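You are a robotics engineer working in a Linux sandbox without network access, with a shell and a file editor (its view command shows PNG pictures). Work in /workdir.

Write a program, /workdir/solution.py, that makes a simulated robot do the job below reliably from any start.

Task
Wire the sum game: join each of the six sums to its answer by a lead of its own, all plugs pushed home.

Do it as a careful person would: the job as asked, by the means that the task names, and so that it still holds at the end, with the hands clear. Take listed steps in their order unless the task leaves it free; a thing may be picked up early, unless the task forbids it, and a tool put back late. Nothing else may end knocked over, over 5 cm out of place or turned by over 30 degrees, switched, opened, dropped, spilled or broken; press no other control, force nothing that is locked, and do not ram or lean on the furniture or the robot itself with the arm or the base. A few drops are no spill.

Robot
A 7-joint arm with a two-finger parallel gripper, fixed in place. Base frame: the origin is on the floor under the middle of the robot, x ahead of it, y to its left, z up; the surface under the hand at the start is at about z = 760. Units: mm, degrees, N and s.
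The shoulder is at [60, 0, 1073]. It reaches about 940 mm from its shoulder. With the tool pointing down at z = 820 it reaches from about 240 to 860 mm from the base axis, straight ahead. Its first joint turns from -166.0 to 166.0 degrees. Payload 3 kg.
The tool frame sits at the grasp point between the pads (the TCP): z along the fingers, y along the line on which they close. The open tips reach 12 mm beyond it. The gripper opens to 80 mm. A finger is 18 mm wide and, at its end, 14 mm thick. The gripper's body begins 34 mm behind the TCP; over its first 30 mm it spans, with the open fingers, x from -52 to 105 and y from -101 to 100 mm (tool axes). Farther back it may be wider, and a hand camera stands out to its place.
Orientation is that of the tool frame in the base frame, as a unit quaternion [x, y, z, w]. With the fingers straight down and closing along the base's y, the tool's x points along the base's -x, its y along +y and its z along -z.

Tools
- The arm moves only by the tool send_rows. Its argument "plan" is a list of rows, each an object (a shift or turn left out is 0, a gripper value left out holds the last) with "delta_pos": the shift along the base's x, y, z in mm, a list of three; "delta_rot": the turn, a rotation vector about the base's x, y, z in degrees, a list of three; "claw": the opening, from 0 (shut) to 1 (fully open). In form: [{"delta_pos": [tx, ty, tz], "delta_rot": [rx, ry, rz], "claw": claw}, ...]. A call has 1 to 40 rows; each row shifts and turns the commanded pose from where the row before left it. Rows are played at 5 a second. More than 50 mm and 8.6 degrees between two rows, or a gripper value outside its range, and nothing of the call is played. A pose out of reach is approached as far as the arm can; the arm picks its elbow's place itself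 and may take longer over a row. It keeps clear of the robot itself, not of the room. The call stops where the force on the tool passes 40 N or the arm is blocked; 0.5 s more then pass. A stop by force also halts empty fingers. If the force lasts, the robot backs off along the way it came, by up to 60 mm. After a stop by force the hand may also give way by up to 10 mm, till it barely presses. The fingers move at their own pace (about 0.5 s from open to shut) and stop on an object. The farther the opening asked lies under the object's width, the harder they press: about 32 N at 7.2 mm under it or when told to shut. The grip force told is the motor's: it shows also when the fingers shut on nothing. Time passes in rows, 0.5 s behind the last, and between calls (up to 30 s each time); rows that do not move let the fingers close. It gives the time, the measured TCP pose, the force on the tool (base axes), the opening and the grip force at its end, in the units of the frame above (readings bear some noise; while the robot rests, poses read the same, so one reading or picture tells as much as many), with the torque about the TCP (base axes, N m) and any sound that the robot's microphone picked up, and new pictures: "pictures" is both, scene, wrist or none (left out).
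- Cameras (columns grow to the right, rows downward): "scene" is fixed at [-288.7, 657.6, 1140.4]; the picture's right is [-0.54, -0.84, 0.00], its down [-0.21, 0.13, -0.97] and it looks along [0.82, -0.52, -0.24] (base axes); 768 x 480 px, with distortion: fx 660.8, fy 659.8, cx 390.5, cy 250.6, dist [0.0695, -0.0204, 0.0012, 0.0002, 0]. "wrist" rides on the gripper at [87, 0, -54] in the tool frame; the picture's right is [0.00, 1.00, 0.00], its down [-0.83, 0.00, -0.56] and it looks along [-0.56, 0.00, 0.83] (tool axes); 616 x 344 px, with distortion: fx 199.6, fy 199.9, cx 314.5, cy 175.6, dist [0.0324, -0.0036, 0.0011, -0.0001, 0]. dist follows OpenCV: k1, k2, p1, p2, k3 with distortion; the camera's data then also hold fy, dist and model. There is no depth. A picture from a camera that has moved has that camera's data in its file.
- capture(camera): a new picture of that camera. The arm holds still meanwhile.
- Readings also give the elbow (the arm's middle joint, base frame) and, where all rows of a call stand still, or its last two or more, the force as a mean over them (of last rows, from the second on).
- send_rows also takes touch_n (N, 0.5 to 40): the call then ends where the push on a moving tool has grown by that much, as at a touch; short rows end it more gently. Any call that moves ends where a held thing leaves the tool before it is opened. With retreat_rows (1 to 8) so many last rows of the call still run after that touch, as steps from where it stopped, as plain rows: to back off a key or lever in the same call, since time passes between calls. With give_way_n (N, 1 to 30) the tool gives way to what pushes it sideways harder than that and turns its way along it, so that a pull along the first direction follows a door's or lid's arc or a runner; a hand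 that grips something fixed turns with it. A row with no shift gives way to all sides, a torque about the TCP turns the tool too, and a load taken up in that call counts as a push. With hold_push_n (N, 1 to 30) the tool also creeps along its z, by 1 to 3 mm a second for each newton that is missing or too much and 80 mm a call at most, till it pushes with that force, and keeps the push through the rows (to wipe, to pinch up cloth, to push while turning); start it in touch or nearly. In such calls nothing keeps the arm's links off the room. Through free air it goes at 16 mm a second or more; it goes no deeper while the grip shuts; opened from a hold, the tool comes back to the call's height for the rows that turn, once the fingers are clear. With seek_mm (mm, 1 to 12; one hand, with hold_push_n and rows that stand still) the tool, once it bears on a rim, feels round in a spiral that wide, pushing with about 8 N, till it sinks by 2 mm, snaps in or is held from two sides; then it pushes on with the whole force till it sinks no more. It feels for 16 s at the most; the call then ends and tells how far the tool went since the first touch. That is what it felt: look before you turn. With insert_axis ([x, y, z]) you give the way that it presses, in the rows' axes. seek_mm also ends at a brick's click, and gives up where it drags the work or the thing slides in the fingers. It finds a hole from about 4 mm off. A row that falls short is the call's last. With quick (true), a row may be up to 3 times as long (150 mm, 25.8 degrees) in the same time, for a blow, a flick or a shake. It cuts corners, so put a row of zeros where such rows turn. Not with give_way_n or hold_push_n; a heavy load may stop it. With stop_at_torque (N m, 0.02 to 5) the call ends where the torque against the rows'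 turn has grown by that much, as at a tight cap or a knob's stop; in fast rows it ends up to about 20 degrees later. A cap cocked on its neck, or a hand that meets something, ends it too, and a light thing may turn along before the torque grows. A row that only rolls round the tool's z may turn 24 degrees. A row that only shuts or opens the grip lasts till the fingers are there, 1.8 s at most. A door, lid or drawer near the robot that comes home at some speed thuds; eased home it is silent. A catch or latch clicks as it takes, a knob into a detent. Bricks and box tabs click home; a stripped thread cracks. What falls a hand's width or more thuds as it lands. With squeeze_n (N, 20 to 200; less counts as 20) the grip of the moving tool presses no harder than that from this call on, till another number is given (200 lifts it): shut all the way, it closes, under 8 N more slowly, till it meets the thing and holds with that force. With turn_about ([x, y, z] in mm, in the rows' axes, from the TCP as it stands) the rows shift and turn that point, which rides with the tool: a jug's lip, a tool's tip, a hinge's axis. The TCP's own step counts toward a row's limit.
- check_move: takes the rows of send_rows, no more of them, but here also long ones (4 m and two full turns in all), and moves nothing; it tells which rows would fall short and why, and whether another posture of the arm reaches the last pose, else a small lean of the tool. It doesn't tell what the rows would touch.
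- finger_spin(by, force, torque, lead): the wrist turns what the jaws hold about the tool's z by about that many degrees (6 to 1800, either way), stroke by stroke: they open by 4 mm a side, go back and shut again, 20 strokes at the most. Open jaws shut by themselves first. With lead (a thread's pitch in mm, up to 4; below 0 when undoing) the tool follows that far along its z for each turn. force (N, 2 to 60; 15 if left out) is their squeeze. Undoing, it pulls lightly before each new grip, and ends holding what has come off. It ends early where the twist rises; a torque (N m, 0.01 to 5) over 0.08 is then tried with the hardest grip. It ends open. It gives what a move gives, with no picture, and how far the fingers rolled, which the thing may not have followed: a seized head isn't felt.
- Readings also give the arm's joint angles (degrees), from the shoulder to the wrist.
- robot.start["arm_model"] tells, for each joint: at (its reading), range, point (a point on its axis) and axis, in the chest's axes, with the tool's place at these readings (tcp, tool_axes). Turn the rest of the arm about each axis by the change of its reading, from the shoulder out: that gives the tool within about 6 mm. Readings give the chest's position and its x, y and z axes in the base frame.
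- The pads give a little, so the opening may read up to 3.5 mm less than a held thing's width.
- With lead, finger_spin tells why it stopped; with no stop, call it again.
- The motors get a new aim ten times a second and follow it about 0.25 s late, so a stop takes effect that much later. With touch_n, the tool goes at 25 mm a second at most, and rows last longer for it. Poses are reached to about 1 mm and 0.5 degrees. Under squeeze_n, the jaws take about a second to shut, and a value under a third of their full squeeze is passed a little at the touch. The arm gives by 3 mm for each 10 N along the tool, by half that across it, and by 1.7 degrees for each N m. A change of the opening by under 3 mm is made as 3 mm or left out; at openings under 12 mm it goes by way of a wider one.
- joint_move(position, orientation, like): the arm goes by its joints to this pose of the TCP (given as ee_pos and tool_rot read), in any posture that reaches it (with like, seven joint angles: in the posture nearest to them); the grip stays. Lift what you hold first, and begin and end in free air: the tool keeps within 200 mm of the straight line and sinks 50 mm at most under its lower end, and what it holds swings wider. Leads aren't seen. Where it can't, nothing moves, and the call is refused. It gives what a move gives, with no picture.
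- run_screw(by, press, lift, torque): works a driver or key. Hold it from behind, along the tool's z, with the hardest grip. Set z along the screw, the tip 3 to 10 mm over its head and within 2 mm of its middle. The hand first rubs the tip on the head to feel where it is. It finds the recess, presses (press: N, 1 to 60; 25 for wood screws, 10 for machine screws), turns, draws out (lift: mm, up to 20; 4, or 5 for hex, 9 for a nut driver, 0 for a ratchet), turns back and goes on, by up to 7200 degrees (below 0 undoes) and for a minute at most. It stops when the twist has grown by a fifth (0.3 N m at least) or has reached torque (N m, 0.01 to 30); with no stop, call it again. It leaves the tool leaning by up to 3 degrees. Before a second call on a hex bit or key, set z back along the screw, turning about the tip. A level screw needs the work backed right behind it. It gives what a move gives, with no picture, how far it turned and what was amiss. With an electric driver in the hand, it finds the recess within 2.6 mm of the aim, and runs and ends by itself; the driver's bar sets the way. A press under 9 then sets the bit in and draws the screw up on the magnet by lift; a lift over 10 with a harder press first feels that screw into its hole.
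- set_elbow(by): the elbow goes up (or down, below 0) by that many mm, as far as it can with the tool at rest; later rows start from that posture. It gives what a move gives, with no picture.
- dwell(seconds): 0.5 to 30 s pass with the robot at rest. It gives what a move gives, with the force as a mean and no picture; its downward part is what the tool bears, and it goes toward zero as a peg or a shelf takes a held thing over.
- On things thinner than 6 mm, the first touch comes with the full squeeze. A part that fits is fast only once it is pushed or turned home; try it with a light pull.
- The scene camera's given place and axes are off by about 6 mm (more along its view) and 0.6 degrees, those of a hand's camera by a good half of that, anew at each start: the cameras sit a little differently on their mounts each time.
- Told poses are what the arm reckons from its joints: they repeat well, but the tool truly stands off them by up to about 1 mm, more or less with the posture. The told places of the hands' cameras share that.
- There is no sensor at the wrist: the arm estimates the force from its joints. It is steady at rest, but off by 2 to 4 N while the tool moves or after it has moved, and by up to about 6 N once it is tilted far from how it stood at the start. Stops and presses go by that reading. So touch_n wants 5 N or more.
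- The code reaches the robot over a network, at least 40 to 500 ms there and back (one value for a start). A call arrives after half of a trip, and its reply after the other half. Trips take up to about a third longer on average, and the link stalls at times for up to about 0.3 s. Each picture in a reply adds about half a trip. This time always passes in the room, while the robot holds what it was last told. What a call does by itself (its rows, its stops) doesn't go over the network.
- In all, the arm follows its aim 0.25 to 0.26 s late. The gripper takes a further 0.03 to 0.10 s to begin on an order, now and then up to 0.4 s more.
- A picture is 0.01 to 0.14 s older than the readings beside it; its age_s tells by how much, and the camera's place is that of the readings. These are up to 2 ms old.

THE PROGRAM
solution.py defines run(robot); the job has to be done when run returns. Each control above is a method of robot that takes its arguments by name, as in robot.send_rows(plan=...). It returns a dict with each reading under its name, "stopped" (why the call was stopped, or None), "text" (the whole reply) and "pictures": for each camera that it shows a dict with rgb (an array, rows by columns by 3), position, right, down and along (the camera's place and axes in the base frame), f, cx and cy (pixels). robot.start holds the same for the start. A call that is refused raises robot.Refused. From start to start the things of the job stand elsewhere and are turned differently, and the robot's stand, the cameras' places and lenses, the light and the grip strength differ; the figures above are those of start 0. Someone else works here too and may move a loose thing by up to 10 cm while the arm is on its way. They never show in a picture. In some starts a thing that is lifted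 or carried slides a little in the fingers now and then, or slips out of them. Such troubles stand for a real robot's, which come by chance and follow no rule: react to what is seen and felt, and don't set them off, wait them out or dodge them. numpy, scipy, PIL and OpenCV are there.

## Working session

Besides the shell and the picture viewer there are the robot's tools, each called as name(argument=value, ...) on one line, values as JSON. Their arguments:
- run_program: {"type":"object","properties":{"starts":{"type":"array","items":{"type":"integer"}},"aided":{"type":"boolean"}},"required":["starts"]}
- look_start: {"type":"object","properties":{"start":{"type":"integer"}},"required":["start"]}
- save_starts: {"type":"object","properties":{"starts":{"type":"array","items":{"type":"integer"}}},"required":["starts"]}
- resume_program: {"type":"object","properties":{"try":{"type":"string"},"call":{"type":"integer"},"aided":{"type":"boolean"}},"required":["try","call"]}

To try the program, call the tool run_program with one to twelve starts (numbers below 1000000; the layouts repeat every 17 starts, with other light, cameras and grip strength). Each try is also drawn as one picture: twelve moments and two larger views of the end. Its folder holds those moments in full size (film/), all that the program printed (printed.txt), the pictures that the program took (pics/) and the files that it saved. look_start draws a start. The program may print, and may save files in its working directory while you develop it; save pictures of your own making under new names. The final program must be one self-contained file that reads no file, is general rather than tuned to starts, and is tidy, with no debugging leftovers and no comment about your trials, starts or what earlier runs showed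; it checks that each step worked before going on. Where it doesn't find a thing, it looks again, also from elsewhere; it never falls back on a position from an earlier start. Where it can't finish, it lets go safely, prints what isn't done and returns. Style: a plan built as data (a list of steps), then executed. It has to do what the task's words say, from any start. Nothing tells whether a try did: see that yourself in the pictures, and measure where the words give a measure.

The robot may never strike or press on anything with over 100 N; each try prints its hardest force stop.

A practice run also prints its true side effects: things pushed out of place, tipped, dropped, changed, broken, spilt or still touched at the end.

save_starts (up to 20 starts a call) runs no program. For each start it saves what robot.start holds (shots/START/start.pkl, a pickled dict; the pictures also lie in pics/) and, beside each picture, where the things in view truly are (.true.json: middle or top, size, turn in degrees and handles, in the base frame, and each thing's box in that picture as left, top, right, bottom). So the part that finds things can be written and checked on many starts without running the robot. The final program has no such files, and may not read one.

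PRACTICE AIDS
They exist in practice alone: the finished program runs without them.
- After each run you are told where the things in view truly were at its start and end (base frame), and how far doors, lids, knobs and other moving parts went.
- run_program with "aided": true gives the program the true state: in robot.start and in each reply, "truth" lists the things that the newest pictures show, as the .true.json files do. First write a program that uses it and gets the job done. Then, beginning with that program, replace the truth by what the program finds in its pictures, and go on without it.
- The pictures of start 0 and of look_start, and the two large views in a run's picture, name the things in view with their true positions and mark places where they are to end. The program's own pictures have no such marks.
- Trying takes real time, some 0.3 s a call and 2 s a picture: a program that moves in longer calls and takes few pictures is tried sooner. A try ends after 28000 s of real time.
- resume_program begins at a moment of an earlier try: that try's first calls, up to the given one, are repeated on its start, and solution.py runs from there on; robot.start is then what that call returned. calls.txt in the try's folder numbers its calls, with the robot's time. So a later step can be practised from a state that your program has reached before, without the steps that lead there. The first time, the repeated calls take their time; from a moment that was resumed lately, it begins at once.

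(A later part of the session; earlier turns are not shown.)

```bash
cd /workdir && cat src/e_bench.py src/g_run.py
```

```text
# ---------------------------------------------------------------- choosing grips and places

PICK_OPENING = 24.0
REAR_GRIP = 17.5
STANDING = Plug(np.array([-3.5, 0.0, 31.0]), np.array([0.0, 0.0, 1.0]))
PIVOT = np.array([-3.5, 0.0, 8.0])


def block(*ranges):
    """A grid of points that fills a block."""
    sides = [np.linspace(low, high, int(np.ceil((high - low) / 8.0)) + 1) for low, high in ranges]
    return np.stack(np.meshgrid(*sides), -1).reshape(-1, 3)


HAND = np.vstack([
    block((-PAD_HALF, PAD_HALF), (PICK_OPENING / 2, PICK_OPENING / 2 + 14), (-12, FINGERTIP)),
    block((-PAD_HALF, PAD_HALF), (-PICK_OPENING / 2 - 14, -PICK_OPENING / 2), (-12, FINGERTIP)),
    block((-17, 17), (-101, 101), (-36, -36)),
    block((-32, 32), (-101, 101), (-64, -64)),
    block((-52, -20), (-32, 32), (-53, -45)),
    block((70, 105), (-22, 22), (-44, -36)),
])


def pad_exit(tilt):
    """Where the axis of a lying plug leaves the pads, in the tool frame, with the fingertips on the mat."""
    return np.array([BODY_RADIUS / np.sin(np.radians(tilt)) - PAD_HALF, 0.0, FINGERTIP])


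@dataclass
class Grip:
    """A way to take a lying plug. One with a steep tilt takes its rear, so that it can be stood up."""
    tilt: float
    turn: float

    @property
    def by_rear(self):
        return self.tilt > 30.0

    def pose(self, plug):
        heading, tilt = plug.heading + self.turn, np.radians(self.tilt)
        axes = tool_axes(heading, self.tilt)
        if self.by_rear:
            return Pose(plug.at(REAR_GRIP) - axes @ pad_exit(self.tilt), heading, self.tilt)
        depth = FINGERTIP + (PAD_HALF * np.sin(tilt) - BODY_RADIUS) / np.cos(tilt)
        return Pose(plug.at(BODY / 2) - depth * axes[:, 2], heading, self.tilt)


GRIPS = sorted((Grip(tilt, turn) for tilt in (45, 40, 35) for turn in (0, -8, 8, -16, 16, -24, 24)),
               key=lambda grip: 0.5 * abs(grip.turn) - grip.tilt)
GRIPS += [Grip(tilt, flip + turn) for turn in (0, -12, 12, -24, 24) for tilt in (15, 0) for flip in (0, 180)]


@dataclass
class Lead:
    """A lead: its colour, where a loose plug of it was last, and the sockets that it is in."""
    tint: np.ndarray
    place: np.ndarray
    sockets: list = field(default_factory=list)


@dataclass
class Bench:
    """What is known of the work place.

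    `lying` are the loose plugs, `missed` the poses in which the fingers shut on nothing, and `strewn` the points of
    the mat that plugs and cords cover.
    """
    box: Frame
    top: np.ndarray
    mat: Frame
    white: np.ndarray
    leads: list = field(default_factory=list)
    lying: list = field(default_factory=list)
    missed: list = field(default_factory=list)
    strewn: np.ndarray = field(default_factory=lambda: np.empty((0, 3)))

    @property
    def filled(self):
        return [socket for lead in self.leads for socket in lead.sockets]

    def socket(self, index):
        return self.box.world(SOCKETS[index])

    def side_of(self, point):
        return 1 if self.box.local(point)[1] > 0 else -1

    def on_box(self, points, margin=0.0):
        return np.all(abs(self.box.local(points)) < BOX_HALF + margin, -1)

    def on_mat(self, points, margin=0.0):
        return np.all(abs(self.mat.local(points)) < MAT_HALF + margin, -1)

    def ground(self, points, taken):
        """The height that the hand has to keep above. Other things stand close behind and beside the mat."""
        x, y = self.mat.local(points).T
        beyond = np.maximum(x - MAT_HALF[0], abs(y) - MAT_HALF[1])
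        height = self.mat.origin[2] + np.select([beyond > 140, beyond > 70, beyond > 36], [190, 70, 47], -2.0)
        height[self.on_box(points, 4.0)] = self.box.origin[2] + (3.0 if not self.on_box(taken.front) else -2.0)
        for index in self.filled:
            near = np.linalg.norm((points - self.socket(index))[:, :2], axis=1) < BODY_RADIUS + 7
            height[near] = self.box.origin[2] + BODY + RELIEF + 3
        for plug in self.lying:
            if plug.distance(taken.at(BODY / 2)) > BODY_RADIUS:
                near = plug.distance(points) < BODY_RADIUS + 3
                height[near] = np.maximum(height[near], plug.front[2] + BODY_RADIUS + 1)
        return height

    def allows(self, grip, plug):
        pose = grip.pose(plug)
        if not pose.feasible or any(np.linalg.norm(pose.position - other.position) < 4.0 for other in self.missed):
            return False
        points = pose.position + HAND @ pose.axes.T
        return bool(np.all(points[:, 2] > self.ground(points, plug)))

    def best_grip(self, plug):
        return next((grip for grip in GRIPS if self.allows(grip, plug)), None)

    def free_spot(self, side, socket, grip=None):
        """Where a plug can be taken with ease, within the cord's reach of a socket, its cord towards the box."""
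        def merit(plug):
            astray = [Plug(plug.front + level(way) * 20, level(plug.heading + turn))
                      for way, turn in ((0, 25), (90, -25), (180, 25), (270, -25), (90, 25), (270, 25))]
            ease = np.mean([any(self.allows(grip, other) for grip in GRIPS[:7]) for other in astray])
            room = min([np.min(other.distance(plug.at(np.array([0.0, BODY])))) for other in self.lying] + [70.0])
            room += np.min(plug.distance(self.strewn), initial=30.0)
            span = np.linalg.norm((plug.front - self.socket(socket))[:2])
            return ease + room / 70 - max(span - CORD + 45, 0) / 20 - self.mat.local(plug.front)[0] / 200

        spots = [Plug(self.mat.world((x, side * y), BODY_RADIUS), level(self.mat.heading + side * heading))
                 for x in (-80, -60, -40, 0) for y in (300, 270, 330, 240) for heading in (135, 155, 115)]
        return max(spots, key=lambda plug: merit(plug) - 10 * (grip is not None and not self.allows(grip, plug)))

    def wall(self, side):
        """A free place on an end wall of the box, at the height of its top, and the heading towards it."""
        def room(x):
            way = self.box.world([(x, side * (BOX_HALF[1] + out)) for out in (0, 15)])
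            return min([np.min(plug.distance(way)) for plug in self.lying] + [20.0])

        return self.box.world((max((-40, -25, -55, -10, 5, 20), key=room), side * BOX_HALF[1])), self.box.heading - side * 90

    def approach(self, socket, heading):
        """A heading for the camera at a socket, near to a given one, with a free line of sight."""
        def hindrance(turn):
            sight = self.socket(socket) + np.outer((15, 30, 45, 60), level(heading + turn))
            gaps = [np.linalg.norm(sight - self.socket(other), axis=1).min() for other in self.filled if other != socket]
            reachable = Pose(self.socket(socket) + UP * 50, heading + turn).feasible
            return abs(turn) / 15 - min(gaps + [20.0]) - 100 * reachable

        return heading + min((0, -25, 25, -50, 50, -75, 75), key=hindrance)

    def beside(self, socket, heading):
        """A place on the top next to a socket, to its left or right as the camera looks, away from other plugs."""
        places = [self.socket(socket) + level(heading + turn) * 13 for turn in (90, -90)]
        return max(places, key=lambda place: min([np.linalg.norm(place - self.socket(other)) for other in self.filled]
                                                 + [40.0 + abs(self.box.local(place)[0]) / 10]))


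# ---------------------------------------------------------------- the plan

ATTEMPTS, ROUNDS = 4, 3
PLUG_IN = (Worker.take, Worker.stand_up, Worker.lay_out, Worker.insert, Worker.press)


@dataclass
class Step:
    """Putting one plug of a lead into one socket, by a series of the worker's actions."""
    name: str
    lead: Lead
    socket: int
    actions: tuple
    after: tuple = ()

    @property
    def done(self):
        return self.socket in self.lead.sockets

    @property
    def due(self):
        return not self.done and all(step.done for step in self.after)


def make_plan(bench, pairs):
    """Outer sockets go first, and pairs close together last, for their cords fall along the rows.

    Each lead starts at the socket nearest to its end of the box, and front leads go first.
    """
    def nearest_first(lead, sockets):
        return sorted(sockets, key=lambda socket: -bench.side_of(lead.place) * SOCKETS[socket][1])

    def lateness(pair):
        first, second = SOCKETS[list(pair[1:])]
        return np.linalg.norm(first - second) < 100.0, -max(abs(first[1]), abs(second[1]))

    def cost(leads):
        return sum((BOX_HALF[1] - bench.side_of(lead.place) * SOCKETS[nearest_first(lead, sockets)[0]][1]) ** 2
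                   - 0.01 * turn * bench.mat.local(lead.place)[0]
                   for turn, (lead, (_, *sockets)) in enumerate(zip(leads, pairs)))

    pairs, plan = sorted(pairs, key=lateness), []
    for lead, (text, *sockets) in zip(min(itertools.permutations(bench.leads), key=cost), pairs):
        first, second = nearest_first(lead, sockets)
        plan.append(Step(f"the first plug for {text}", lead, first, PLUG_IN))
        plan.append(Step(f"the second plug for {text}", lead, second, PLUG_IN, after=(plan[-1],)))
    return plan


def carry_out(worker, step):
    for _ in range(ATTEMPTS):
        try:
            for action in step.actions:
                action(worker, step.lead, step.socket)
            return
        except Trouble as trouble:
            print(f"{step.name}: {trouble}")
            worker.recover(step.lead, step.socket)
            if step.done:
                return


def draw_up_plan(worker):
    """The plan for what the worker sees; an empty one if the scene cannot be made out."""
    for _ in range(ATTEMPTS):
        try:
            pairs = worker.survey()
            return make_plan(worker.bench, pairs)
        except Trouble as trouble:
            print(f"looking round: {trouble}")
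            worker.withdraw()
    return []


def run(robot):
    worker = Worker(robot)
    plan = draw_up_plan(worker)
    for _ in range(ROUNDS if plan else 0):
        for step in plan:
            if step.due:
                carry_out(worker, step)
        try:
            worker.inspect()
        except Trouble as trouble:
            print(f"checking the plugs: {trouble}")
        if all(step.done for step in plan):
            break
    worker.withdraw()
    undone = [step.name for step in plan if not step.done] if plan else ["any of the sums"]
    print(f"Not done: {', '.join(undone)}." if undone else "All sums are joined to their answers.")
```

```bash
cd /workdir && cat src/b_box.py src/c_read.py src/d_plugs.py
```

```text
# ---------------------------------------------------------------- seeing the box

def spot_box(view, top_z):
    """A rough frame of the box's top from its yellow and blue halves, or None."""
    red, green, blue = np.moveaxis(view.rgb.astype(np.float32), -1, 0)
    yellow = 3 * (np.minimum(red, green) - blue) / (red + green + blue + 30)
    under = np.append(view.position[:2], top_z)
    sheet = Sheet(Frame(under, 0.0), (520, 520), 4.0)
    seen = view.sample(yellow * view.clear(), sheet.points)
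    pattern = Sheet(Frame(np.zeros(3), 0.0), (200, 200), 4.0)
    best, found = 0.45, None
    for heading in range(0, 360, 4):
        x, y = np.moveaxis(Frame(np.zeros(3), heading).local(pattern.points), -1, 0)
        inside = (abs(x) < BOX_HALF[0]) & (abs(y) < BOX_HALF[1])
        around = (x > -BOX_HALF[0] - 30) & (x < BOX_HALF[0]) & (abs(y) < BOX_HALF[1] + 30)
        shape = np.where(inside, np.where(x > 0, 0.8, -0.35), 0.0)
        shape = np.where(around, shape - shape[around].mean(), 0.0).astype(np.float32)
        area = (around / around.sum()).astype(np.float32)
        spread = cv2.filter2D(seen ** 2, -1, area) - cv2.filter2D(seen, -1, area) ** 2
        score = cv2.filter2D(seen, -1, shape / around.sum()) / shape[around].std() / np.sqrt(spread + 0.02)
        cell = np.unravel_index(score.argmax(), score.shape)
        if score[cell] > best:
            best, found = score[cell], Frame(sheet.points[cell], float(heading))
    return found


def ink(view, sheet):
    """How much darker than its surroundings each point of a sheet is, and where it is in view."""
    valid = ndimage.binary_erosion(view.sample(view.clear(), sheet.points) > 0.99, iterations=2, border_value=1)
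    light = view.sample(view.rgb.max(-1), sheet.points)
    size = int(22 / sheet.step) | 1
    paper = cv2.morphologyEx(cv2.GaussianBlur(light, (0, 0), 1 / sheet.step), cv2.MORPH_CLOSE,
                             np.ones((size, size), np.uint8))
    return np.where(valid, np.clip(1 - light / (paper + 1), 0, 1), 0).astype(np.float32), valid


def top_sheet(box, margin=0.0):
    return Sheet(box, BOX_HALF + margin, 0.5)


def cut(image, sheet, xy, half):
    """The part of a sheet's image round a point."""
    (row, column), (rows, columns) = np.round(sheet.cells(xy)).astype(int), np.round(np.divide(half, sheet.step))
    return image[row - int(rows):row + int(rows) + 1, column - int(columns):column + int(columns) + 1]


def fit_disc(view, centre):
    """The middle of the dark socket disc near a point, from its rim; None if too little of it shows."""
    light, clear = view.rgb.max(-1), view.clear()
    spokes = np.array([level(angle) for angle in range(0, 360, 9)])
    radii = np.arange(4.5, 11.5, 0.125)
    for _ in range(3):
        points = centre + spokes[:, None] * radii[:, None]
        profile = ndimage.gaussian_filter1d(view.sample(light, points), 3, axis=1)
        rise = np.gradient(profile, axis=1)
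        radius = radii[rise.argmax(1)]
        good = ((profile[:, -1] > 1.5 * profile.min(1)) & (view.sample(clear, points).min(1) > 0.99)
                & (radius > radii[0]) & (radius < radii[-1]))
        if good.sum() < 22:
            return None
        rim = spokes[good, :2] * radius[good, None]
        fit = least_squares(lambda c: np.append(np.linalg.norm(rim - c[:2], axis=1) - c[2],
                                                0.5 * (c[2] - DISC_RADIUS)),
                            (0, 0, DISC_RADIUS), loss="cauchy", f_scale=0.25)
        centre = centre + np.append(fit.x[:2], 0.0)
    return centre if np.sum(abs(fit.fun[:-1]) < 0.5) >= 22 and abs(fit.x[2] - DISC_RADIUS) < 1.2 else None


def find_discs(view, box, reach=16.0):
    """The middles of the socket discs that show near where `box` has them, by socket."""
    sheet = Sheet(box, BOX_HALF + 10, 1.0)
    dark, _ = ink(view, sheet)
    radius = np.hypot(*np.mgrid[-12:13, -12:13])
    ring, halo = (radius > 3.5) & (radius < 7.5), (radius > 9) & (radius < 12)
    score = cv2.filter2D(dark, -1, (ring / ring.sum() - halo / halo.sum()).astype(np.float32))
    found = {}
    for index, socket in enumerate(SOCKETS):
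        near = np.where(np.linalg.norm(sheet.xy - socket, axis=-1) < reach, score, 0)
        if near.max() > 0.22:
            centre = fit_disc(view, sheet.points[np.unravel_index(near.argmax(), near.shape)])
            if centre is not None:
                found[index] = centre
    return found


def calibrate(views, box):
    """The camera's mount, the box's frame and the pixel error that remains, from the discs in several views."""
    sightings = []
    for view in views:
        discs = find_discs(view, box)
        if len(discs) >= 4:
            sightings.append((view, SOCKETS[list(discs)], view.project(list(discs.values()))))
    if len(sightings) < len(views) - 2:
        raise Trouble("the sockets do not show well enough")

    def errors(x):
        frame = Frame(x[6:9], x[9])
        for view, _, _ in sightings:
            view.remount(x[:6])
        misses = [(view.project(frame.world(sockets)) - pixels).ravel() for view, sockets, pixels in sightings]
        return np.concatenate(misses + [x[:3] / 10, x[3:6] / 1.5])

    fit = least_squares(errors, np.r_[np.zeros(6), box.origin, box.heading], loss="soft_l1", f_scale=0.5)
    for view in views:
        view.remount(fit.x[:6])
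    return fit.x[:6], Frame(fit.x[6:9], fit.x[9]), float(np.sqrt(np.mean(fit.fun ** 2)))


def map_top(views, box):
    """The print on the box's top, blended from the views that show each part best."""
    total, weights = 0.0, 1e-9
    for view in views:
        discs = find_discs(view, box)
        if len(discs) < 4:
            continue
        sheet = top_sheet(fit_frame(SOCKETS[list(discs)], np.array(list(discs.values()))))
        dark, valid = ink(view, sheet)
        rays = view.position - sheet.points
        sharpness = (100 * rays[..., 2] / np.sum(rays ** 2, -1)) ** 4
        inside = np.clip(ndimage.distance_transform_edt(valid) * sheet.step / 12 - 0.3, 0, 1)
        total, weights = total + inside * sharpness * dark, weights + inside * sharpness
    return (total / weights).astype(np.float32)


def track_box(view, box, top, reach=14.0):
    """The box's frame from the labels and discs that show within `reach` of `box`; None if they do not fit."""
    marks = np.vstack([SOCKETS, LABELS])
    pattern = top_sheet(box)
    for search in (reach, 4.0):
        sheet = top_sheet(box, 30.0)
        dark, valid = ink(view, sheet)
        used, places, labels_in_view = [], [], 0
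        for index, mark in enumerate(marks):
            half = np.array([11.0, 11.0 if index < len(SOCKETS) else 20.0])
            if cut(valid, sheet, mark, half).mean() < 0.85:
                continue
            labels_in_view += index >= len(SOCKETS)
            score = cv2.matchTemplate(cut(dark, sheet, mark, half + search), cut(top, pattern, mark, half),
                                      cv2.TM_CCOEFF_NORMED)
            if score.max() > 0.7:
                peak = ndimage.center_of_mass(np.clip(score - score.max() + 0.04, 0, None))
                used.append(index)
                places.append(box.world(mark + search - np.array(peak) * sheet.step))
        if len(used) < 4:
            return None
        local, places, used = marks[used], np.array(places), np.array(used)
        guesses = [fit_frame(local[list(pair)], places[list(pair)])
                   for pair in itertools.combinations(range(len(used)), 2)]
        agree = max((np.linalg.norm(guess.world(local) - places, axis=1) < 1.5 for guess in guesses), key=np.sum)
        if agree.sum() < 4 or np.sum(used[agree] >= len(SOCKETS)) < max(2, 0.5 * labels_in_view):
            return None
        box = fit_frame(local[agree], places[agree])
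    return box


# ---------------------------------------------------------------- reading the sums

GLYPHS = "0123456789+-*/"
FONT = np.array([[" .:+#".index(shade) for shade in row] for row in (
    "  :##:   .:#+    .+##+.  :+##+.    .++.  +####+   :##+. .######: :+##+.  .+##+                                  ",
    " :####: .+###   .##++##..##+##+    +##. .##::::  :#++#+ .++++##:.##:+##..##++#+    ..                      ..   ",
    " ##..## :::##   .+:  ##..+: .#+   :###. .#+     .##. ..     .##.:#+ .##.:#+  ##.   ++           .+:  :+.   ::   ",
    ".#+  :#.  .##       .##.    :#+  .+++#. .##:::  .#+.:.      +#: .##..##.:#:  +#:  .#+            +#::#+    ..   ",
    ".#:  :#:  .##       +#+   .+##.  ++.+#. .#####+ :#####+    .#+   :####: .##..##:.:+##+:.:+++++:.  +##+  ::+++::.",
    ".#:  :#:  .##     .+#+.   .+##: :#: +#:  :: .##::##..##:   +#.  .+#++#+. +#####::######::+###++.  :##+  :++++++:",
    ".#+  :#.  .##    .##+       .##.+#++##+.     :#::#+  :#:  .##   :#+  +#:  .:.+#. ..##.           :#++#:   ....  ",
    " ##. ##   .##    +#+    :+. .##.:######:.:.  +#:.##  +#:  :#+   +#:  +#: .. .##.   ++           .++. ++.   ::   ",
    " :####: .:+##::.:##++::.:##++#+    .+#: .##++##. +#++##.  +#:   :##::##..##++#:    ::            .    .    :.   ",
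    "  :##:  :+###++.:#####+. :+##+.     :+.  :+##+.   +##+.   +#.    :+##+.  .+##:                                  ",
)], np.float32).reshape(10, len(GLYPHS), 8).transpose(1, 0, 2).copy()
OPERATIONS = {"+": operator.add, "-": operator.sub, "*": operator.mul, "/": operator.truediv}


def read_label(patch):
    """The likely texts of a patch of print, best first. All glyphs are equally wide."""
    patch = cv2.GaussianBlur(patch, (0, 0), 0.7)
    patch = np.clip((patch - np.median(patch)) / (np.percentile(patch, 98) - np.median(patch) + 1e-6), 0, 1)
    rows, columns = np.nonzero(patch > 0.5)
    height, width = np.ptp(rows) + 1.0, np.ptp(columns) + 1.0
    count = int(np.clip(round((width / height + 0.1) / 0.79), 1, 5))
    pitch, choices = (width + 0.1 * height) / count, []
    for place in range(count):
        scores = np.zeros(len(GLYPHS))
        for down, right in itertools.product((-1.0, -0.5, 0.0), (-2.5, -1.5, -0.5, 0.5, 1.5)):
            grid = np.meshgrid(rows.min() + down + height * np.linspace(0, 1, 40),
                               columns.min() + right - 0.05 * height + pitch * (place + np.linspace(0, 1, 32)),
                               indexing="ij")
            cell = cv2.resize(ndimage.map_coordinates(patch, grid, order=1), (8, 10), interpolation=cv2.INTER_AREA)
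            scores = np.maximum(scores, [cv2.matchTemplate(cell, glyph, cv2.TM_CCOEFF_NORMED)[0, 0] for glyph in FONT])
        choices.append([(score, glyph) for score, glyph in zip(scores, GLYPHS) if score >= scores.max() - 0.05])
    readings = sorted(itertools.product(*choices), key=lambda glyphs: -sum(score for score, _ in glyphs))
    return ["".join(glyph for _, glyph in glyphs) for glyphs in readings]


def value_of(text):
    terms = re.fullmatch(r"(\d+)(?:(\D)([1-9]\d*))?", text)
    return terms and (OPERATIONS[terms[2]](int(terms[1]), int(terms[3])) if terms[2] else int(terms[1]))


def read_pairs(top, box):
    """For each sum its text, its socket and the socket of its answer."""
    sheet = top_sheet(box)
    texts = [read_label(cut(top, sheet, LABELS[i], (13, 23 if i in SUMS else 19))) for i in range(len(SOCKETS))]
    answers = {int(texts[i][0]): i for i in ANSWERS if texts[i][0].isdigit()}
    pairs = []
    for index in SUMS:
        text = next((text for text in texts[index] if value_of(text) in answers), None)
        if text is None:
            raise Trouble(f"the sum read as {texts[index][0]} has no answer on the box")
        pairs.append((f"{text}={value_of(text):g}", index, answers.pop(value_of(text))))
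    return pairs


# ---------------------------------------------------------------- seeing the mat and the plugs

def tint_of(rgb, white):
    """Colour without brightness: the logarithms of red and of blue over green, 0 for the mat's white."""
    red, green, blue = np.moveaxis(np.log(np.asarray(rgb, np.float32) / white * white.mean() + 4), -1, 0)
    return np.stack([red - green, blue - green], -1).astype(np.float32)


def find_mat(views, box):
    """The frame of the mat under the box, and its colour."""
    floor = box.lifted(-BOX_HEIGHT)
    sheet = Sheet(floor, (300, 600), 3.0)
    shown = [view.sample(view.clear() * (1 - box_outline(view, box)), sheet.points) > 0.99 for view in views]
    colours = [view.sample(view.rgb, sheet.points) for view in views]
    beside = (abs(sheet.xy[..., 0]) < 60) & (abs(abs(sheet.xy[..., 1]) - 260) < 80)
    white = np.median(np.vstack([rgb[valid & beside] for rgb, valid in zip(colours, shown)]), 0)
    votes = [valid * np.where(np.linalg.norm(tint_of(rgb, white), axis=-1) < 0.15, 1.0, -1.0)
             for rgb, valid in zip(colours, shown)]
    vote = np.clip(np.sum(votes, 0), -1, 1).astype(np.float32)
    pattern, best, found = Sheet(Frame(np.zeros(3), 0.0), (300, 500), 3.0), -np.inf, None
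    for turn in range(-30, 31, 2):
        beyond = np.max(abs(Frame(np.zeros(3), turn).local(pattern.points)) - MAT_HALF, -1)
        rim = np.where(abs(beyond) < 20, -np.sign(beyond), 0).astype(np.float32)
        score = cv2.filter2D(vote, -1, rim, borderType=cv2.BORDER_CONSTANT)
        if score.max() > best:
            best = score.max()
            found = Frame(sheet.points[np.unravel_index(score.argmax(), score.shape)], box.heading + turn)
    return found, white


def box_outline(view, box):
    """1 where the picture shows the box."""
    corners = np.array([(1, 1), (1, -1), (-1, -1), (-1, 1), (1, 1)]) * (BOX_HALF + 2)
    edge = np.vstack([np.linspace(a, b, 20) for a, b in zip(corners, corners[1:])])
    mask = np.zeros(view.rgb.shape[:2], np.float32)
    for height in (0.0, -BOX_HEIGHT / 2, -BOX_HEIGHT):
        cv2.fillPoly(mask, [view.project(box.world(edge, height)).astype(np.int32)], 1.0)
    return mask


def likeness(view, white, tint=None):
    """From 0 to 1, how much each pixel looks like a lead of this tint, or like any lead on the mat."""
    rgb = cv2.GaussianBlur(view.rgb.astype(np.float32), (0, 0), 0.6)
    seen, light = tint_of(rgb, white), (rgb / white).max(-1)
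    strength = np.linalg.norm(seen, axis=-1)
    paper = cv2.morphologyEx(cv2.GaussianBlur(light, (0, 0), 2), cv2.MORPH_CLOSE, np.ones((35, 35), np.uint8))
    dark = np.clip((0.75 - light / (paper + 0.01)) / 0.4, 0, 1)
    if tint is None:
        return np.maximum(dark, np.clip(strength / 0.4 - 0.3, 0, 1))
    if np.linalg.norm(tint) < 0.3:
        return dark * np.clip((0.45 - strength) / 0.2, 0, 1)
    along = seen @ tint / (tint @ tint)
    across = abs(seen @ np.array([-tint[1], tint[0]])) / (tint @ tint)
    return (np.clip(along / 0.6 - 0.2, 0, 1) * np.clip((0.35 * along + 0.05 - across) / 0.12, 0, 1)).astype(np.float32)


@dataclass
class Plug:
    """A plug: the middle of its body's front face, and the way its pin points."""
    front: np.ndarray
    axis: np.ndarray
    score: float = 0.0

    @property
    def heading(self):
        return heading_of(self.axis)

    def at(self, back):
        return self.front - np.multiply.outer(back, self.axis)

    def distance(self, points):
        """How far points are from the plug's axis, seen from above."""
        back = np.clip((self.front - points) @ self.axis, -PIN, BODY + RELIEF)
        return np.linalg.norm((points - self.at(back))[..., :2], axis=-1)

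    def in_tool(self, position, axes):
        return Plug((self.front - position) @ axes, self.axis @ axes, self.score)

    def from_tool(self, position, axes):
        return Plug(position + axes @ self.front, axes @ self.axis, self.score)


def spot_plugs(view, alike, sheet, least=0.65):
    """The plugs that lie in a sheet's plane, roughly placed, best first."""
    seen = view.sample(alike * view.clear(), sheet.points)
    pattern, scores = Sheet(Frame(np.zeros(3), 0.0), (42, 42), sheet.step), []
    headings = np.arange(0, 360, 10)
    for heading in headings:
        ahead, aside = np.moveaxis(Frame(np.zeros(3), heading).local(pattern.points), -1, 0)
        back, aside = BODY / 2 - ahead, abs(aside)
        radius = np.interp(back, (BODY, BODY + 0.1, BODY + RELIEF, BODY + RELIEF + 5), (6.0, 4.2, 2.5, 2.0))
        parts = ((1.0, (back > 0) & (back < BODY) & (aside < 5.5)),
                 (0.25, (back > BODY) & (back < BODY + RELIEF + 14) & (aside < radius)),
                 (-0.7, (back > 0) & (back < BODY + RELIEF + 8) & (aside > radius + 2) & (aside < radius + 8)),
                 (-0.55, (back < -3) & (back > -22) & (aside < 6)))
        shape = sum(weight * part / part.sum() for weight, part in parts)
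        scores.append(cv2.filter2D(seen, -1, shape.astype(np.float32)))
    best, plugs = np.max(scores, 0), []
    while best.max() > least:
        cell = np.unravel_index(best.argmax(), best.shape)
        axis = level(sheet.frame.heading + headings[np.argmax([score[cell] for score in scores])])
        plugs.append(Plug(sheet.points[cell] + axis * BODY / 2, axis, float(best[cell])))
        offset = sheet.points - sheet.points[cell]
        best[np.linalg.norm(offset - np.clip(offset @ axis, -22, 15)[..., None] * axis, axis=-1) < 11] = 0
    return plugs


def silhouette(view, plug, pixels):
    """From 0 to 1, how much of each pixel the plug's body and relief cover."""
    first = unit(np.cross(plug.axis, view.position - plug.front))
    angles = np.linspace(0, 2 * np.pi, 24, endpoint=False)[:, None]
    ring = np.cos(angles) * first + np.sin(angles) * np.cross(plug.axis, first)
    distance = np.inf
    for part in (((0, BODY_RADIUS), (BODY, BODY_RADIUS)), ((BODY, 4.2), (BODY + RELIEF, 2.5))):
        points = view.project(np.vstack([plug.at(back) + radius * ring for back, radius in part]))
        sides = ConvexHull(points).equations
        distance = np.minimum(distance, np.max(pixels @ sides[:, :2].T + sides[:, 2], -1))
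    return 0.5 - 0.5 * np.tanh(distance / 1.2)


def fit_plug(view, alike, model, spreads, longest=BODY + RELIEF):
    """The plug `model(x)` whose outline fits best; x starts at 0 and stays within about `spreads`."""
    spreads, x = np.asarray(spreads, float), np.zeros(len(spreads))
    clear = view.clear()
    for margin in (7, 4):
        plug = model(x)
        mask = np.zeros(alike.shape, np.uint8)
        ends = view.project(plug.at(np.array([0.0, longest - BODY_RADIUS]))).round().astype(int)
        radius = BODY_RADIUS * view.picture["f"] / ((plug.front - view.position) @ view.axes[:, 2])
        cv2.line(mask, tuple(map(int, ends[0])), tuple(map(int, ends[1])), 1, int(np.clip(2 * (radius + margin), 1, 99)))
        rows, columns = np.nonzero(mask * clear)
        if len(rows) < 60:
            return plug
        pixels, seen = np.column_stack([columns, rows]).astype(float), alike[rows, columns]
        x = least_squares(lambda x: np.append(silhouette(view, model(x), pixels) - seen, x / spreads), x,
                          loss="soft_l1", f_scale=0.4, max_nfev=25).x
    plug = model(x)
    cover = silhouette(view, plug, pixels)
    plug.score = float(np.minimum(cover, seen).sum() / (np.maximum(cover, seen).sum() + 1e-6))
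    return plug


def fit_lying(view, alike, rough):
    return fit_plug(view, alike, lambda x: Plug(rough.front + np.append(x[:2], 0.0), level(rough.heading + x[2])),
                    (5, 5, 10))


def see_through(view, alike, socket):
    """How much of the place of a plug in a socket shows no lead in a view; 0 if the place is out of view."""
    across = unit(np.cross(UP, view.position - socket)) * np.linspace(-3.5, 3.5, 5)[:, None, None]
    points = socket + np.linspace(6, BODY, 12)[:, None] * UP + across
    return float(np.mean(view.sample((1 - alike) * view.clear(), points)))


def fit_held(view, alike, held):
    """The plug between the pads, taken to have slid along its axis since it was `held` there (tool frame)."""
    def model(x, slide):
        return Plug(held.at(x[1] + slide) + (0.0, x[0], 0.0), held.axis).from_tool(view.tcp, view.tool)

    fits = [fit_plug(view, alike, lambda x: model(x, slide), (2.0, 4.0), longest=BODY - 6) for slide in (-5, 0, 5)]
    return max(fits, key=lambda plug: plug.score).in_tool(view.tcp, view.tool)


def fit_rim(view, front):
    """The middle of an upright plug's front at a known height, from the edge of its rim towards the camera."""
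    spokes = np.array([level(heading_of(view.position - front) + angle) for angle in range(-80, 81, 8)])
    steps = np.linspace(-3.5, 3.5, 29)
    for _ in range(5):
        points = front + BODY_RADIUS * spokes
        rim = view.project(points)
        tangents = view.project(points + 0.1 * np.cross(UP, spokes)) - rim
        normals = tangents[:, ::-1] * (1, -1) / np.linalg.norm(tangents, axis=1, keepdims=True)
        normals *= np.sign(np.sum(normals * (view.project(points + spokes) - rim), 1, keepdims=True))
        pixels = (rim[:, None] + normals[:, None] * steps[:, None]).astype(np.float32)
        colours = cv2.remap(view.rgb.astype(np.float32), pixels[..., 0], pixels[..., 1], cv2.INTER_CUBIC)
        outside = colours[:, -5:].mean(1, keepdims=True)
        contrast = colours[:, :5].mean(1, keepdims=True) - outside
        inside = np.sum((colours - outside) * contrast, -1) / (np.sum(contrast ** 2, -1) + 1)
        offsets = (np.clip(inside, -0.1, 1.1).mean(1) - 0.5) * np.ptp(steps)
        weights = np.clip(np.linalg.norm(contrast[:, 0], axis=1) / 40, 0, 1)
        slopes = np.stack([np.sum((view.project(points + way) - rim) * normals, 1) for way in np.eye(3)[:2]], 1)
        fit = least_squares(lambda x: weights * (slopes @ x - offsets), (0, 0), loss="soft_l1", f_scale=0.3)
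        front = front + np.append(fit.x, 0.0)
    return front


def tint_of_plug(view, white, plug):
    across = np.cross(UP, plug.axis) * np.linspace(-3, 3, 5)[:, None, None]
    rgb = view.sample(view.rgb, plug.at(np.linspace(4, BODY - 4, 9)) + across)
    return np.median(tint_of(rgb, white).reshape(-1, 2), 0)
```

```bash
cd /workdir && cat dev/hooks.py dev/build.sh dev/sum.py dev/seg.sh dev/x3.py dev/crop.py dev/mk_state.py; ls runs | tail -20
```

```text
# ---- practice only
import pickle, traceback, functools
np.set_printoptions(precision=1, suppress=True, linewidth=200)
LOG = open('log.txt', 'w', buffering=1)
def log(*a): print(*a, file=LOG)
_print = print
def print(*a, **k):
    if 'file' not in k: log('!!', *a)
    _print(*a, **k)
class Spy:
    def __init__(s, robot):
        s.r = robot; s.start = robot.start; s.Refused = robot.Refused; s.n = 0; s.last = robot.start; s.calls = 0; s.truth = None; s.tag = ''
    def send_rows(s, **k):
        L = s.last = s.r.send_rows(**k); s.calls += 1
        o = ' '.join(f'{a[:2]}{b:g}' for a, b in k.items() if a != 'plan')
        log(f"   #{s.calls} t{L['time_s']:.0f} n{len(k['plan'])} dz{sum(r.get('delta_pos', (0, 0, 0))[2] for r in k['plan']):.1f} p{L['ee_pos']} F{L['contact_force']} w{L['grip_width']} q{[round(q) for q in L['joint angles'][4:]]} {o} {(L['stopped'] or '')[:60]} {L.get('sound') or ''}")
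        return L
    def dwell(s, **k):
        L = s.last = s.r.dwell(**k); s.calls += 1
        return L
    def capture(s, **k):
        L = s.r.capture(**k); s.calls += 1; s.truth = L.get('truth')
        c = dict(L['pictures'][k['camera']]); c['rgb'] = cv2.imencode('.png', c['rgb'])[1]
        w = WORKER[0]
        pickle.dump(dict(cam=c, reading={a: s.last[a] for a in ('ee_pos', 'tool_rot', 'grip_width')}, truth=s.truth, mount=w.arm.mount, tag=s.tag, state=state(w)), open(f'v{s.n:03d}.pkl', 'wb'))
        near = ''
        if s.truth and w.held:
            R = w.arm.axes
            for t in s.truth:
                if t['name'].endswith('plug') and np.linalg.norm(np.array(t['centre']) - w.arm.position) < 35:
                    near += f" {t['name']} in tool {(np.array(t['centre']) - w.arm.position) @ R} tilt {t.get('tilt')}"
        log(f'   #{s.calls} pic v{s.n:03d}{near}'); s.n += 1
        return L
WORKER = []
def state(w):
    b = w.bench
    if b is None: return None
    return dict(box=(b.box.origin, b.box.heading), mat=(b.mat.origin, b.mat.heading), white=b.white, leads=[(l.tint, l.place, list(l.sockets)) for l in b.leads],
                lying=[(p.front, p.axis) for p in b.lying], held=w.held and (w.held.front, w.held.axis), grip=w.grip and (w.grip.tilt, w.grip.turn), lead=getattr(w, 'cur', None), more=dict(sightings=list(w.sightings)), strewn=b.strewn[::4])
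def brief(x):
    b = WORKER[0].bench
    if isinstance(x, Plug):
        if np.linalg.norm(x.front) < 100: return f'Held({x.front} a{np.degrees(np.arctan2(x.axis[0], x.axis[2])):.1f} s{x.score:.2f})'
        return f'Plug({b.box.local(x.front)} z{x.front[2] - b.box.origin[2]:.1f} h{wrap(x.heading - b.box.heading):.0f} s{x.score:.2f})'
    if isinstance(x, (list, tuple)): return '[' + ', '.join(map(brief, x)) + ']'
    if isinstance(x, Frame): return f'Frame({x.origin} {x.heading:.1f})'
    if isinstance(x, Lead): return f'Lead{[id(l) for l in b.leads].index(id(x))}{x.tint}'
    if isinstance(x, float): return f'{x:.2f}'
    return str(x)
def watch(owner, name, step=False):
    f = getattr(owner, name) if owner else globals()[name]
    @functools.wraps(f)
    def g(*a, **k):
        if step:
            w = a[0]; w.arm.robot.tag = name; log(f'== {name}', brief(a[1:]), f'#{w.arm.robot.calls}')
            if len(a) > 1 and isinstance(a[1], Lead): w.cur = [id(l) for l in w.bench.leads].index(id(a[1]))
        r = f(*a, **k)
        if r is not None: log(f'  > {name}', brief(r))
        return r
    setattr(owner, name, g) if owner else globals().__setitem__(name, g)
for n in ('survey', 'pick', 'put_down', 'stand_up', 'lay_out', 'insert', 'press', 'tug', 'recover', 'inspect'): watch(Worker, n, True)
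for n in ('find', 'loose_plugs', 'follow_box', 'seat'): watch(Worker, n)
_gauge = Worker.gauge
def gauge(s, *a):
    try: return _gauge(s, *a)
    finally: log('  > gauged', brief(s.held), np.round(s.sightings, 1).tolist())
Worker.gauge = gauge
_probe = Worker.probe
def probe(s, hole, misses):
    r = _probe(s, hole, misses); log('  > PROBES', len(misses), np.array(misses).tolist() and np.round(misses, 1).tolist(), 'hit', r and hole.local(s.tip)); return r
Worker.probe = probe
_push = Arm.push
def push(s, force, floor, *a):
    r = _push(s, force, floor, *a); log('  > PUSH', force, round(r - WORKER[0].bench.box.origin[2] - 37, 1)); return r
Arm.push = push
_press = Worker.press
def press(s, lead, socket):
    try: return _press(s, lead, socket)
    finally: pickle.dump(s.bench.top, open('top.pkl', 'wb'))
Worker.press = press
_inspect = Worker.inspect
def inspect(s):
    try: return _inspect(s)
    finally:
        log('  > FILLED', sorted(s.bench.filled))
        for t in s.arm.robot.truth or []:
            if t['name'].endswith('plug'):
                c = np.array(t['centre']); d = s.bench.box.local(c) - SOCKETS; k = np.linalg.norm(d, axis=1).argmin()
                log('  > END', t['name'], k, d[k], round(c[2] - s.bench.box.origin[2], 1), t.get('tilt'))
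Worker.inspect = inspect
PLUG_IN = (Worker.take, Worker.stand_up, Worker.lay_out, Worker.insert, Worker.press)
for n in ('fit_held', 'see_through'): watch(None, n)
watch(Bench, 'free_spot')
_init = Worker.__init__
def init(s, robot): WORKER.append(s); s.bench = None; _init(s, robot)
Worker.__init__ = init
_run = run
def run(robot):
    spy = Spy(robot)
    try: _run(spy)
    except Exception:
        log(traceback.format_exc()); _print(traceback.format_exc()[-600:])
    if WORKER[0].bench: pickle.dump(WORKER[0].bench.top, open('top.pkl', 'wb'))
#!/bin/sh
# build.sh [extra dev files]: dev build; "final" gives the plain program
cd /workdir
if [ "$1" = final ]; then cat src/*.py > solution.py; else cat src/*.py dev/hooks.py "$@" > solution.py; fi
python3 -m py_compile solution.py && wc -l solution.py
# sum.py [-a] run... : one line for each step (only the eventful ones without -a)
import sys,re
ALL='-a' in sys.argv
def show(line):
    if line and (ALL or re.search(r'!!|DOWN|tug|m[2-9]|m1\d|UNSE|P\S+ P|s\S+ s-?\d|END', line)): print(line[:420])
for run in [a for a in sys.argv[1:] if a!='-a']:
    print('---',run); line=''; ends=[]
    for l in open(f'/workdir/runs/{run}/log.txt'):
        l=l.strip()
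        m=re.match(r'== (\w+) .*?(Lead\d)?.*#(\d+)',l)
        if m:
            n=m[1]
            if n in('pick','inspect') and ' ins' in line: show(line); line=''
            if n=='pick': line+=f' pick#{m[3]}'
            elif n=='put_down': line+=' DOWN'
            elif n=='insert': line+=f" ins{re.search(r', (\d+)\]',l)[1]}#{m[3]}"
            elif n not in('stand_up','lay_out','press','survey','recover'): line+=f' {n.upper() if n=="inspect" else n}#{m[3]}'
        elif l.startswith('> find'):
            m=re.search(r'Plug\(\[ *(\S+) +(\S+) *\] z(\S+) h(\S+) .*tilt=(\d+), turn=(-?\d+)',l)
            if m: line+=f'({float(m[1]):.0f},{float(m[2]):.0f},{m[4]}{"^" if float(m[3])>0 else ""} g{m[5]}/{m[6]})'
        elif l.startswith('> gauged'): line+=' a'+re.search(r' a(\S+)',l)[1]
        elif l.startswith('> PROBES'): line+=' m'+l.split()[2]+('x' if 'False' in l else '')
        elif l.startswith('> PUSH'): line+=(' s' if float(l.split()[2])<20 else ' P')+l.split()[3]
        elif l.startswith('> seat False'): line+=' UNSEATED'
        elif l.startswith('> follow_box') and float(l.split()[2])>4: line+=' MOVED'+l.split()[2]
        elif l.startswith('> FILLED'): ends=[]; line+=f" F{l.count(',')+1}"
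        elif l.startswith('> END'):
            m=re.search(r'END (\w+) plug (\d+) \[ *(\S+) +(\S+) *\] (\S+)',l)
            ends.append(f'{m[1][:3]}{m[2]}:{m[5]}'+('' if abs(float(m[3]))+abs(float(m[4]))<4 else '?'))
        elif l.startswith('!!'): line+=' !!'+l.split(': ',1)[-1].replace('the ','')[:22]
        elif 'Error' in l: line+=' '+l
    show(line); print('  ',' '.join(ends))
#!/bin/sh
# seg.sh run from to : log between two call numbers
awk -v a=$2 -v b=$3 '/^   #/{n=substr($1,2)+0} n>=a && n<=b' /workdir/runs/$1/log.txt | sed 's/stopped in row \([0-9]*\): the force on the tool changed.*/TOUCH\1/; s/stopped in row \([0-9]*\): the held.*/LEFT\1/; s/, /,/g; s/  */ /g; s/ q\[[^]]*\]//; s/ t[0-9][0-9]* / /; s/ in tool//' | cut -c1-${4:-100}
def _run(robot):
    w = Worker(robot); a = w.arm
    def show(t):
        r = a.reading; e = np.array(r['elbow']) - SHOULDER; n = np.cross(UP, unit((a.pose.wrist - SHOULDER) * (1, 1, 0)))
        _print(t, r['time_s'], r['ee_pos'], [round(q) for q in r['joint angles']], r['elbow'], 'off', round(e @ n), 'roll', round(a.pose.roll), (r['stopped'] or '')[:80])
    show('start'); p = a.pose
    a.reading = robot.r.set_elbow(by=200); show('elbow'); _print(a.reading['text'][:400])
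    a.move(p.shifted(-UP * 30)); show('down')
    a.move(p.shifted(UP * 30)); show('up')
    a.move(Pose(np.array([554., -92, 950]), 165, 25)); show('right')
    a.move(Pose(np.array([489., 19, 900]), 90, 45)); show('pick')
    a.move(Pose(np.array([556., 500, 950]), 195, 25)); show('left')
    a.move(p); show('back')
    a.reading = robot.r.set_elbow(by=200); show('elbow'); _print(a.reading['text'][:200])
# crop.py out run cols scale box(x0,y0,x1,y1) n...
exec(open('/workdir/dev/off.py').read())
out,cols,sc=sys.argv[1],int(sys.argv[2]),float(sys.argv[3]); x0,y0,x1,y1=map(int,sys.argv[4].split(','))
T=[]; run=None
for a in sys.argv[5:]:
    if '_' in a: run=a; continue
    v=load(f'/workdir/runs/{run}/v{int(a):03d}.pkl'); t=cv2.resize(v.rgb[y0:y1,x0:x1],None,fx=sc,fy=sc,interpolation=cv2.INTER_CUBIC if sc>1 else cv2.INTER_AREA)
    cv2.putText(t,f"{run[9:]}:{a} {v.extra.get('tag','')}",(3,14),0,0.45,(255,255,255),1); T.append(t)
while len(T)%cols: T.append(T[0]*0)
save(out,np.vstack([np.hstack(T[i:i+cols]) for i in range(0,len(T),cols)]))
# mk_state.py run picnumber : writes dev/_state.py that restores the worker as it was at that picture
import sys, pickle, base64, cv2, numpy as np, zlib
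run, n = sys.argv[1], int(sys.argv[2])
d = pickle.load(open(f'/workdir/runs/{run}/v{n:03d}.pkl', 'rb'))
top = pickle.load(open(f'/workdir/runs/{run}/top.pkl', 'rb'))
def plain(x):
    if isinstance(x, np.ndarray): return ('nd', x.tolist())
    if isinstance(x, dict): return {k: plain(v) for k, v in x.items()}
    if isinstance(x, (list, tuple)): return [plain(v) for v in x]
    if isinstance(x, np.generic): return x.item()
    return x
blob = base64.b64encode(zlib.compress(pickle.dumps(dict(state=plain(d['state']), mount=plain(d['mount']), top=cv2.imencode('.png', (top * 255).astype(np.uint8))[1].tobytes())))).decode()
open('/workdir/dev/_state.py', 'w').write(f'''
import base64, zlib
def restore(robot):
    def back(x):
        if isinstance(x, tuple) and x and x[0] == 'nd': return np.array(x[1])
        if isinstance(x, dict): return {{k: back(v) for k, v in x.items()}}
        if isinstance(x, list): return [back(v) for v in x]
        return x
    d = pickle.loads(zlib.decompress(base64.b64decode("{blob}")))
    s = back(d['state']); w = Worker(robot); w.arm.mount = back(d['mount'])
    top = cv2.imdecode(np.frombuffer(d['top'], np.uint8), 0).astype(np.float32) / 255
    w.bench = Bench(Frame(*s['box']), top, Frame(*s['mat']), s['white'], [Lead(*l) for l in s['leads']], [Plug(*p) for p in s['lying']])
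    w.held = s['held'] and Plug(*s['held']); w.grip = s['grip'] and Grip(*s['grip']); w.cur = s['lead']
    for k, v in s.get('more', {{}}).items(): setattr(w, k, v)
    return w
''')
015_start1
016_start0
016_start1
016_start13
016_start2
016_start5
016_start7
017_start20
017_start21
017_start22
017_start23
017_start24
017_start25
017_start26
017_start27
017_start28
017_start29
017_start30
017_start31
019_start27
```

```bash
cd /workdir && python3 dev/sum.py 017_start23 017_start26 017_start28 017_start30 | cut -c1-330; cat dev/off.py
```

```text
--- 017_start23
 pick#274(-50,205,-90 g45/0) ins0#298 a0.0 m2 s-6.1 P-0.0
 pick#711(-66,-260,-115 g45/16) !!fingers did not get ho pick#725(-56,-266,-103 g45/0) !!fingers did not get ho pick#739(-50,-268,-94 g45/-16) !!fingers did not get ho pick#756(-52,-268,-103 g40/-16) ins9#783 a-0.1 m0 s4.1 P0.2
 INSPECT#821 F12 !!!! All sums are joined
   red6:11.1 red2:11.1 blu0:11.1 blu10:11.1 gre7:11.1 gre5:11.1 ora12:11.1 ora1:11.1 pur11:11.1 pur4:11.1
--- 017_start26
 pick#91(-98,-306,-127 g40/0) ins1#112 a0.3 m0 s-1.7 P4.1 P4.5 P1.5
 pick#169(-126,206,-90 g45/0) ins6#193 a0.2 m1 s0.1 P2.3 P2.9 P2.4 tug#253
 pick#324(-50,205,-90 g45/0) ins0#348 a2.6 m2 s0.8 P1.0
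 pick#634(-100,-311,-128 g45/0) ins4#655 a-1.5 m0 s0.7 P1.8 P0.7
 pick#700(26,-206,90 g45/-8) ins3#730 a-0.5 m0 s2.1 P4.1 P5.3 P0.5
 pick#792(-71,-264,-111 g45/0) !!fingers did not get ho pick#806(-63,-274,-103 g45/0) ins9#827 a-3.6 m3 s2.7 P4.3 P9.7 P0.1
 INSPECT#897 F12 !!!! All sums are joined
   red6:10.6 red2:10.6 blu0:10.6 blu10:10.6 gre7:10.6 gre5:10.6 ora12:10.6 ora1:10.6 pur11:10.6 pur4:10.6
--- 017_start28
 pick#279(-50,206,-90 g45/0) ins0#303 a1.3 m3 s0.9 P0.2
 pick#355(-71,294,137 g45/-8) ins10#376 a-1.2 m0 s-0.5 P4.3 P0.2
 pick#717(-68,-266,-110 g45/0) DOWN pick#733(-119,-265,-116 g45/0) ins9#754 a6.4 m5x a15.8 !!plug does not stand st DOWN
 pick#817(-8,-216,-157 g0/24) DOWN pick#832(-78,-209,-174 g0/0) DOWN pick#847(-93,-216,-176 g15/0) DOWN pick#862(-93,-211,-180 g0/0) DOWN !!plug does not come to  pick#879(-93,-218,-175 g15/0) DOWN pick#894(-93,-217,-176 g15/0) DOWN pick#909(-94,-219,-174 g15/0) DOWN pick#924(-93,-217,-176 g15/0) DOWN !!plug does not come to  pi
   red6:11.2 red2:11.2 blu0:11.2 blu10:11.2 gre7:10.2 gre5:10.2 ora12:11.2 ora1:11.2 pur11:11.2 pur4:11.2
--- 017_start30
 pick#29(-126,-206,90 g45/0) ins12#53 a0.3 m2 s0.3 P-0.1
 pick#100(-100,-302,-130 g40/0) ins1#121 a2.6 m0 s-0.8 P4.3 P4.5 P-0.6
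 pick#185(-126,206,-90 g45/0) ins6#209 a2.3 m2 s2.4 s2.3 s2.3 P-4.9 P-4.2 P-4.8 tug#277 !!plug does not go home DOWN !!arm fell short of a po !!arm fell short of a po
 pick#348(-108,277,-132 g15/0) DOWN pick#363(-133,339,151 g45/0) ins2#384 a-0.3 m0 s0.0 P-0.1
 pick#491(-66,291,137 g45/-8) ins10#512 a-1.4 m0 s-5.0 P4.4 P0.1
 pick#752(-92,-300,-129 g45/0) ins4#773 a1.6 m2 s0.2 P1.6
 pick#882(-71,-264,-117 g45/8) !!fingers did not get ho pick#896(-67,-269,-104 g45/0) !!fingers did not get ho pick#913(-61,-272,-101 g45/0) DOWN pick#929(-121,-270,-117 g45/0) ins9#953 a-3.4 m0 s2.4 P3.6 P4.7 P3.8 tug#1011
 INSPECT#1017 F12 !!!! All sums are joined
   red2:11.4 red6:11.4 blu0:11.4 blu10:11.4 gre7:10.4 gre5:11.4 ora12:11.4 ora1:11.4 pur11:11.4 pur4:11.4
# offline helpers: load src + saved views
import sys, glob, pickle, os
for f in sorted(glob.glob('/workdir/src/*.py')): exec(compile(open(f).read(), f, 'exec'))
np.set_printoptions(precision=2, suppress=True, linewidth=170)
def load(path, mount=None):
    d = pickle.load(open(path, 'rb')); c = dict(d['cam']); c['rgb'] = cv2.imdecode(d['cam']['rgb'], 1)
    v = View(c, d['reading'], d['mount'] if mount is None else mount); v.truth = d['truth']; v.extra = d
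    return v
STARTS = [1,2,3,4,5,6,7,8,9,13,14,16]
def survey(s):
    V = [load(f'/workdir/runs/011_start{s}/v{i:03d}.pkl', np.zeros(6)) for i in range(9)]
    p = f'/workdir/runs/011_start{s}/cal.pkl'
    if not os.path.exists(p):
        box = spot_box(V[0], 805.); D = find_discs(V[0], box); box = fit_frame(SOCKETS[list(D)], np.array(list(D.values())))
        for _ in range(2): m, box, e = calibrate(V[2:8], box)
        pickle.dump((m, box.origin, box.heading), open(p, 'wb'))
    m, o, h = pickle.load(open(p, 'rb'))
    for v in V: v.remount(m)
    return V, Frame(o, h)
def save(name, im): cv2.imwrite(f'/workdir/v/{name}.png', np.clip(im, 0, 255).astype(np.uint8)[..., ::-1] if im.ndim == 3 else np.clip(im, 0, 255).astype(np.uint8))
```

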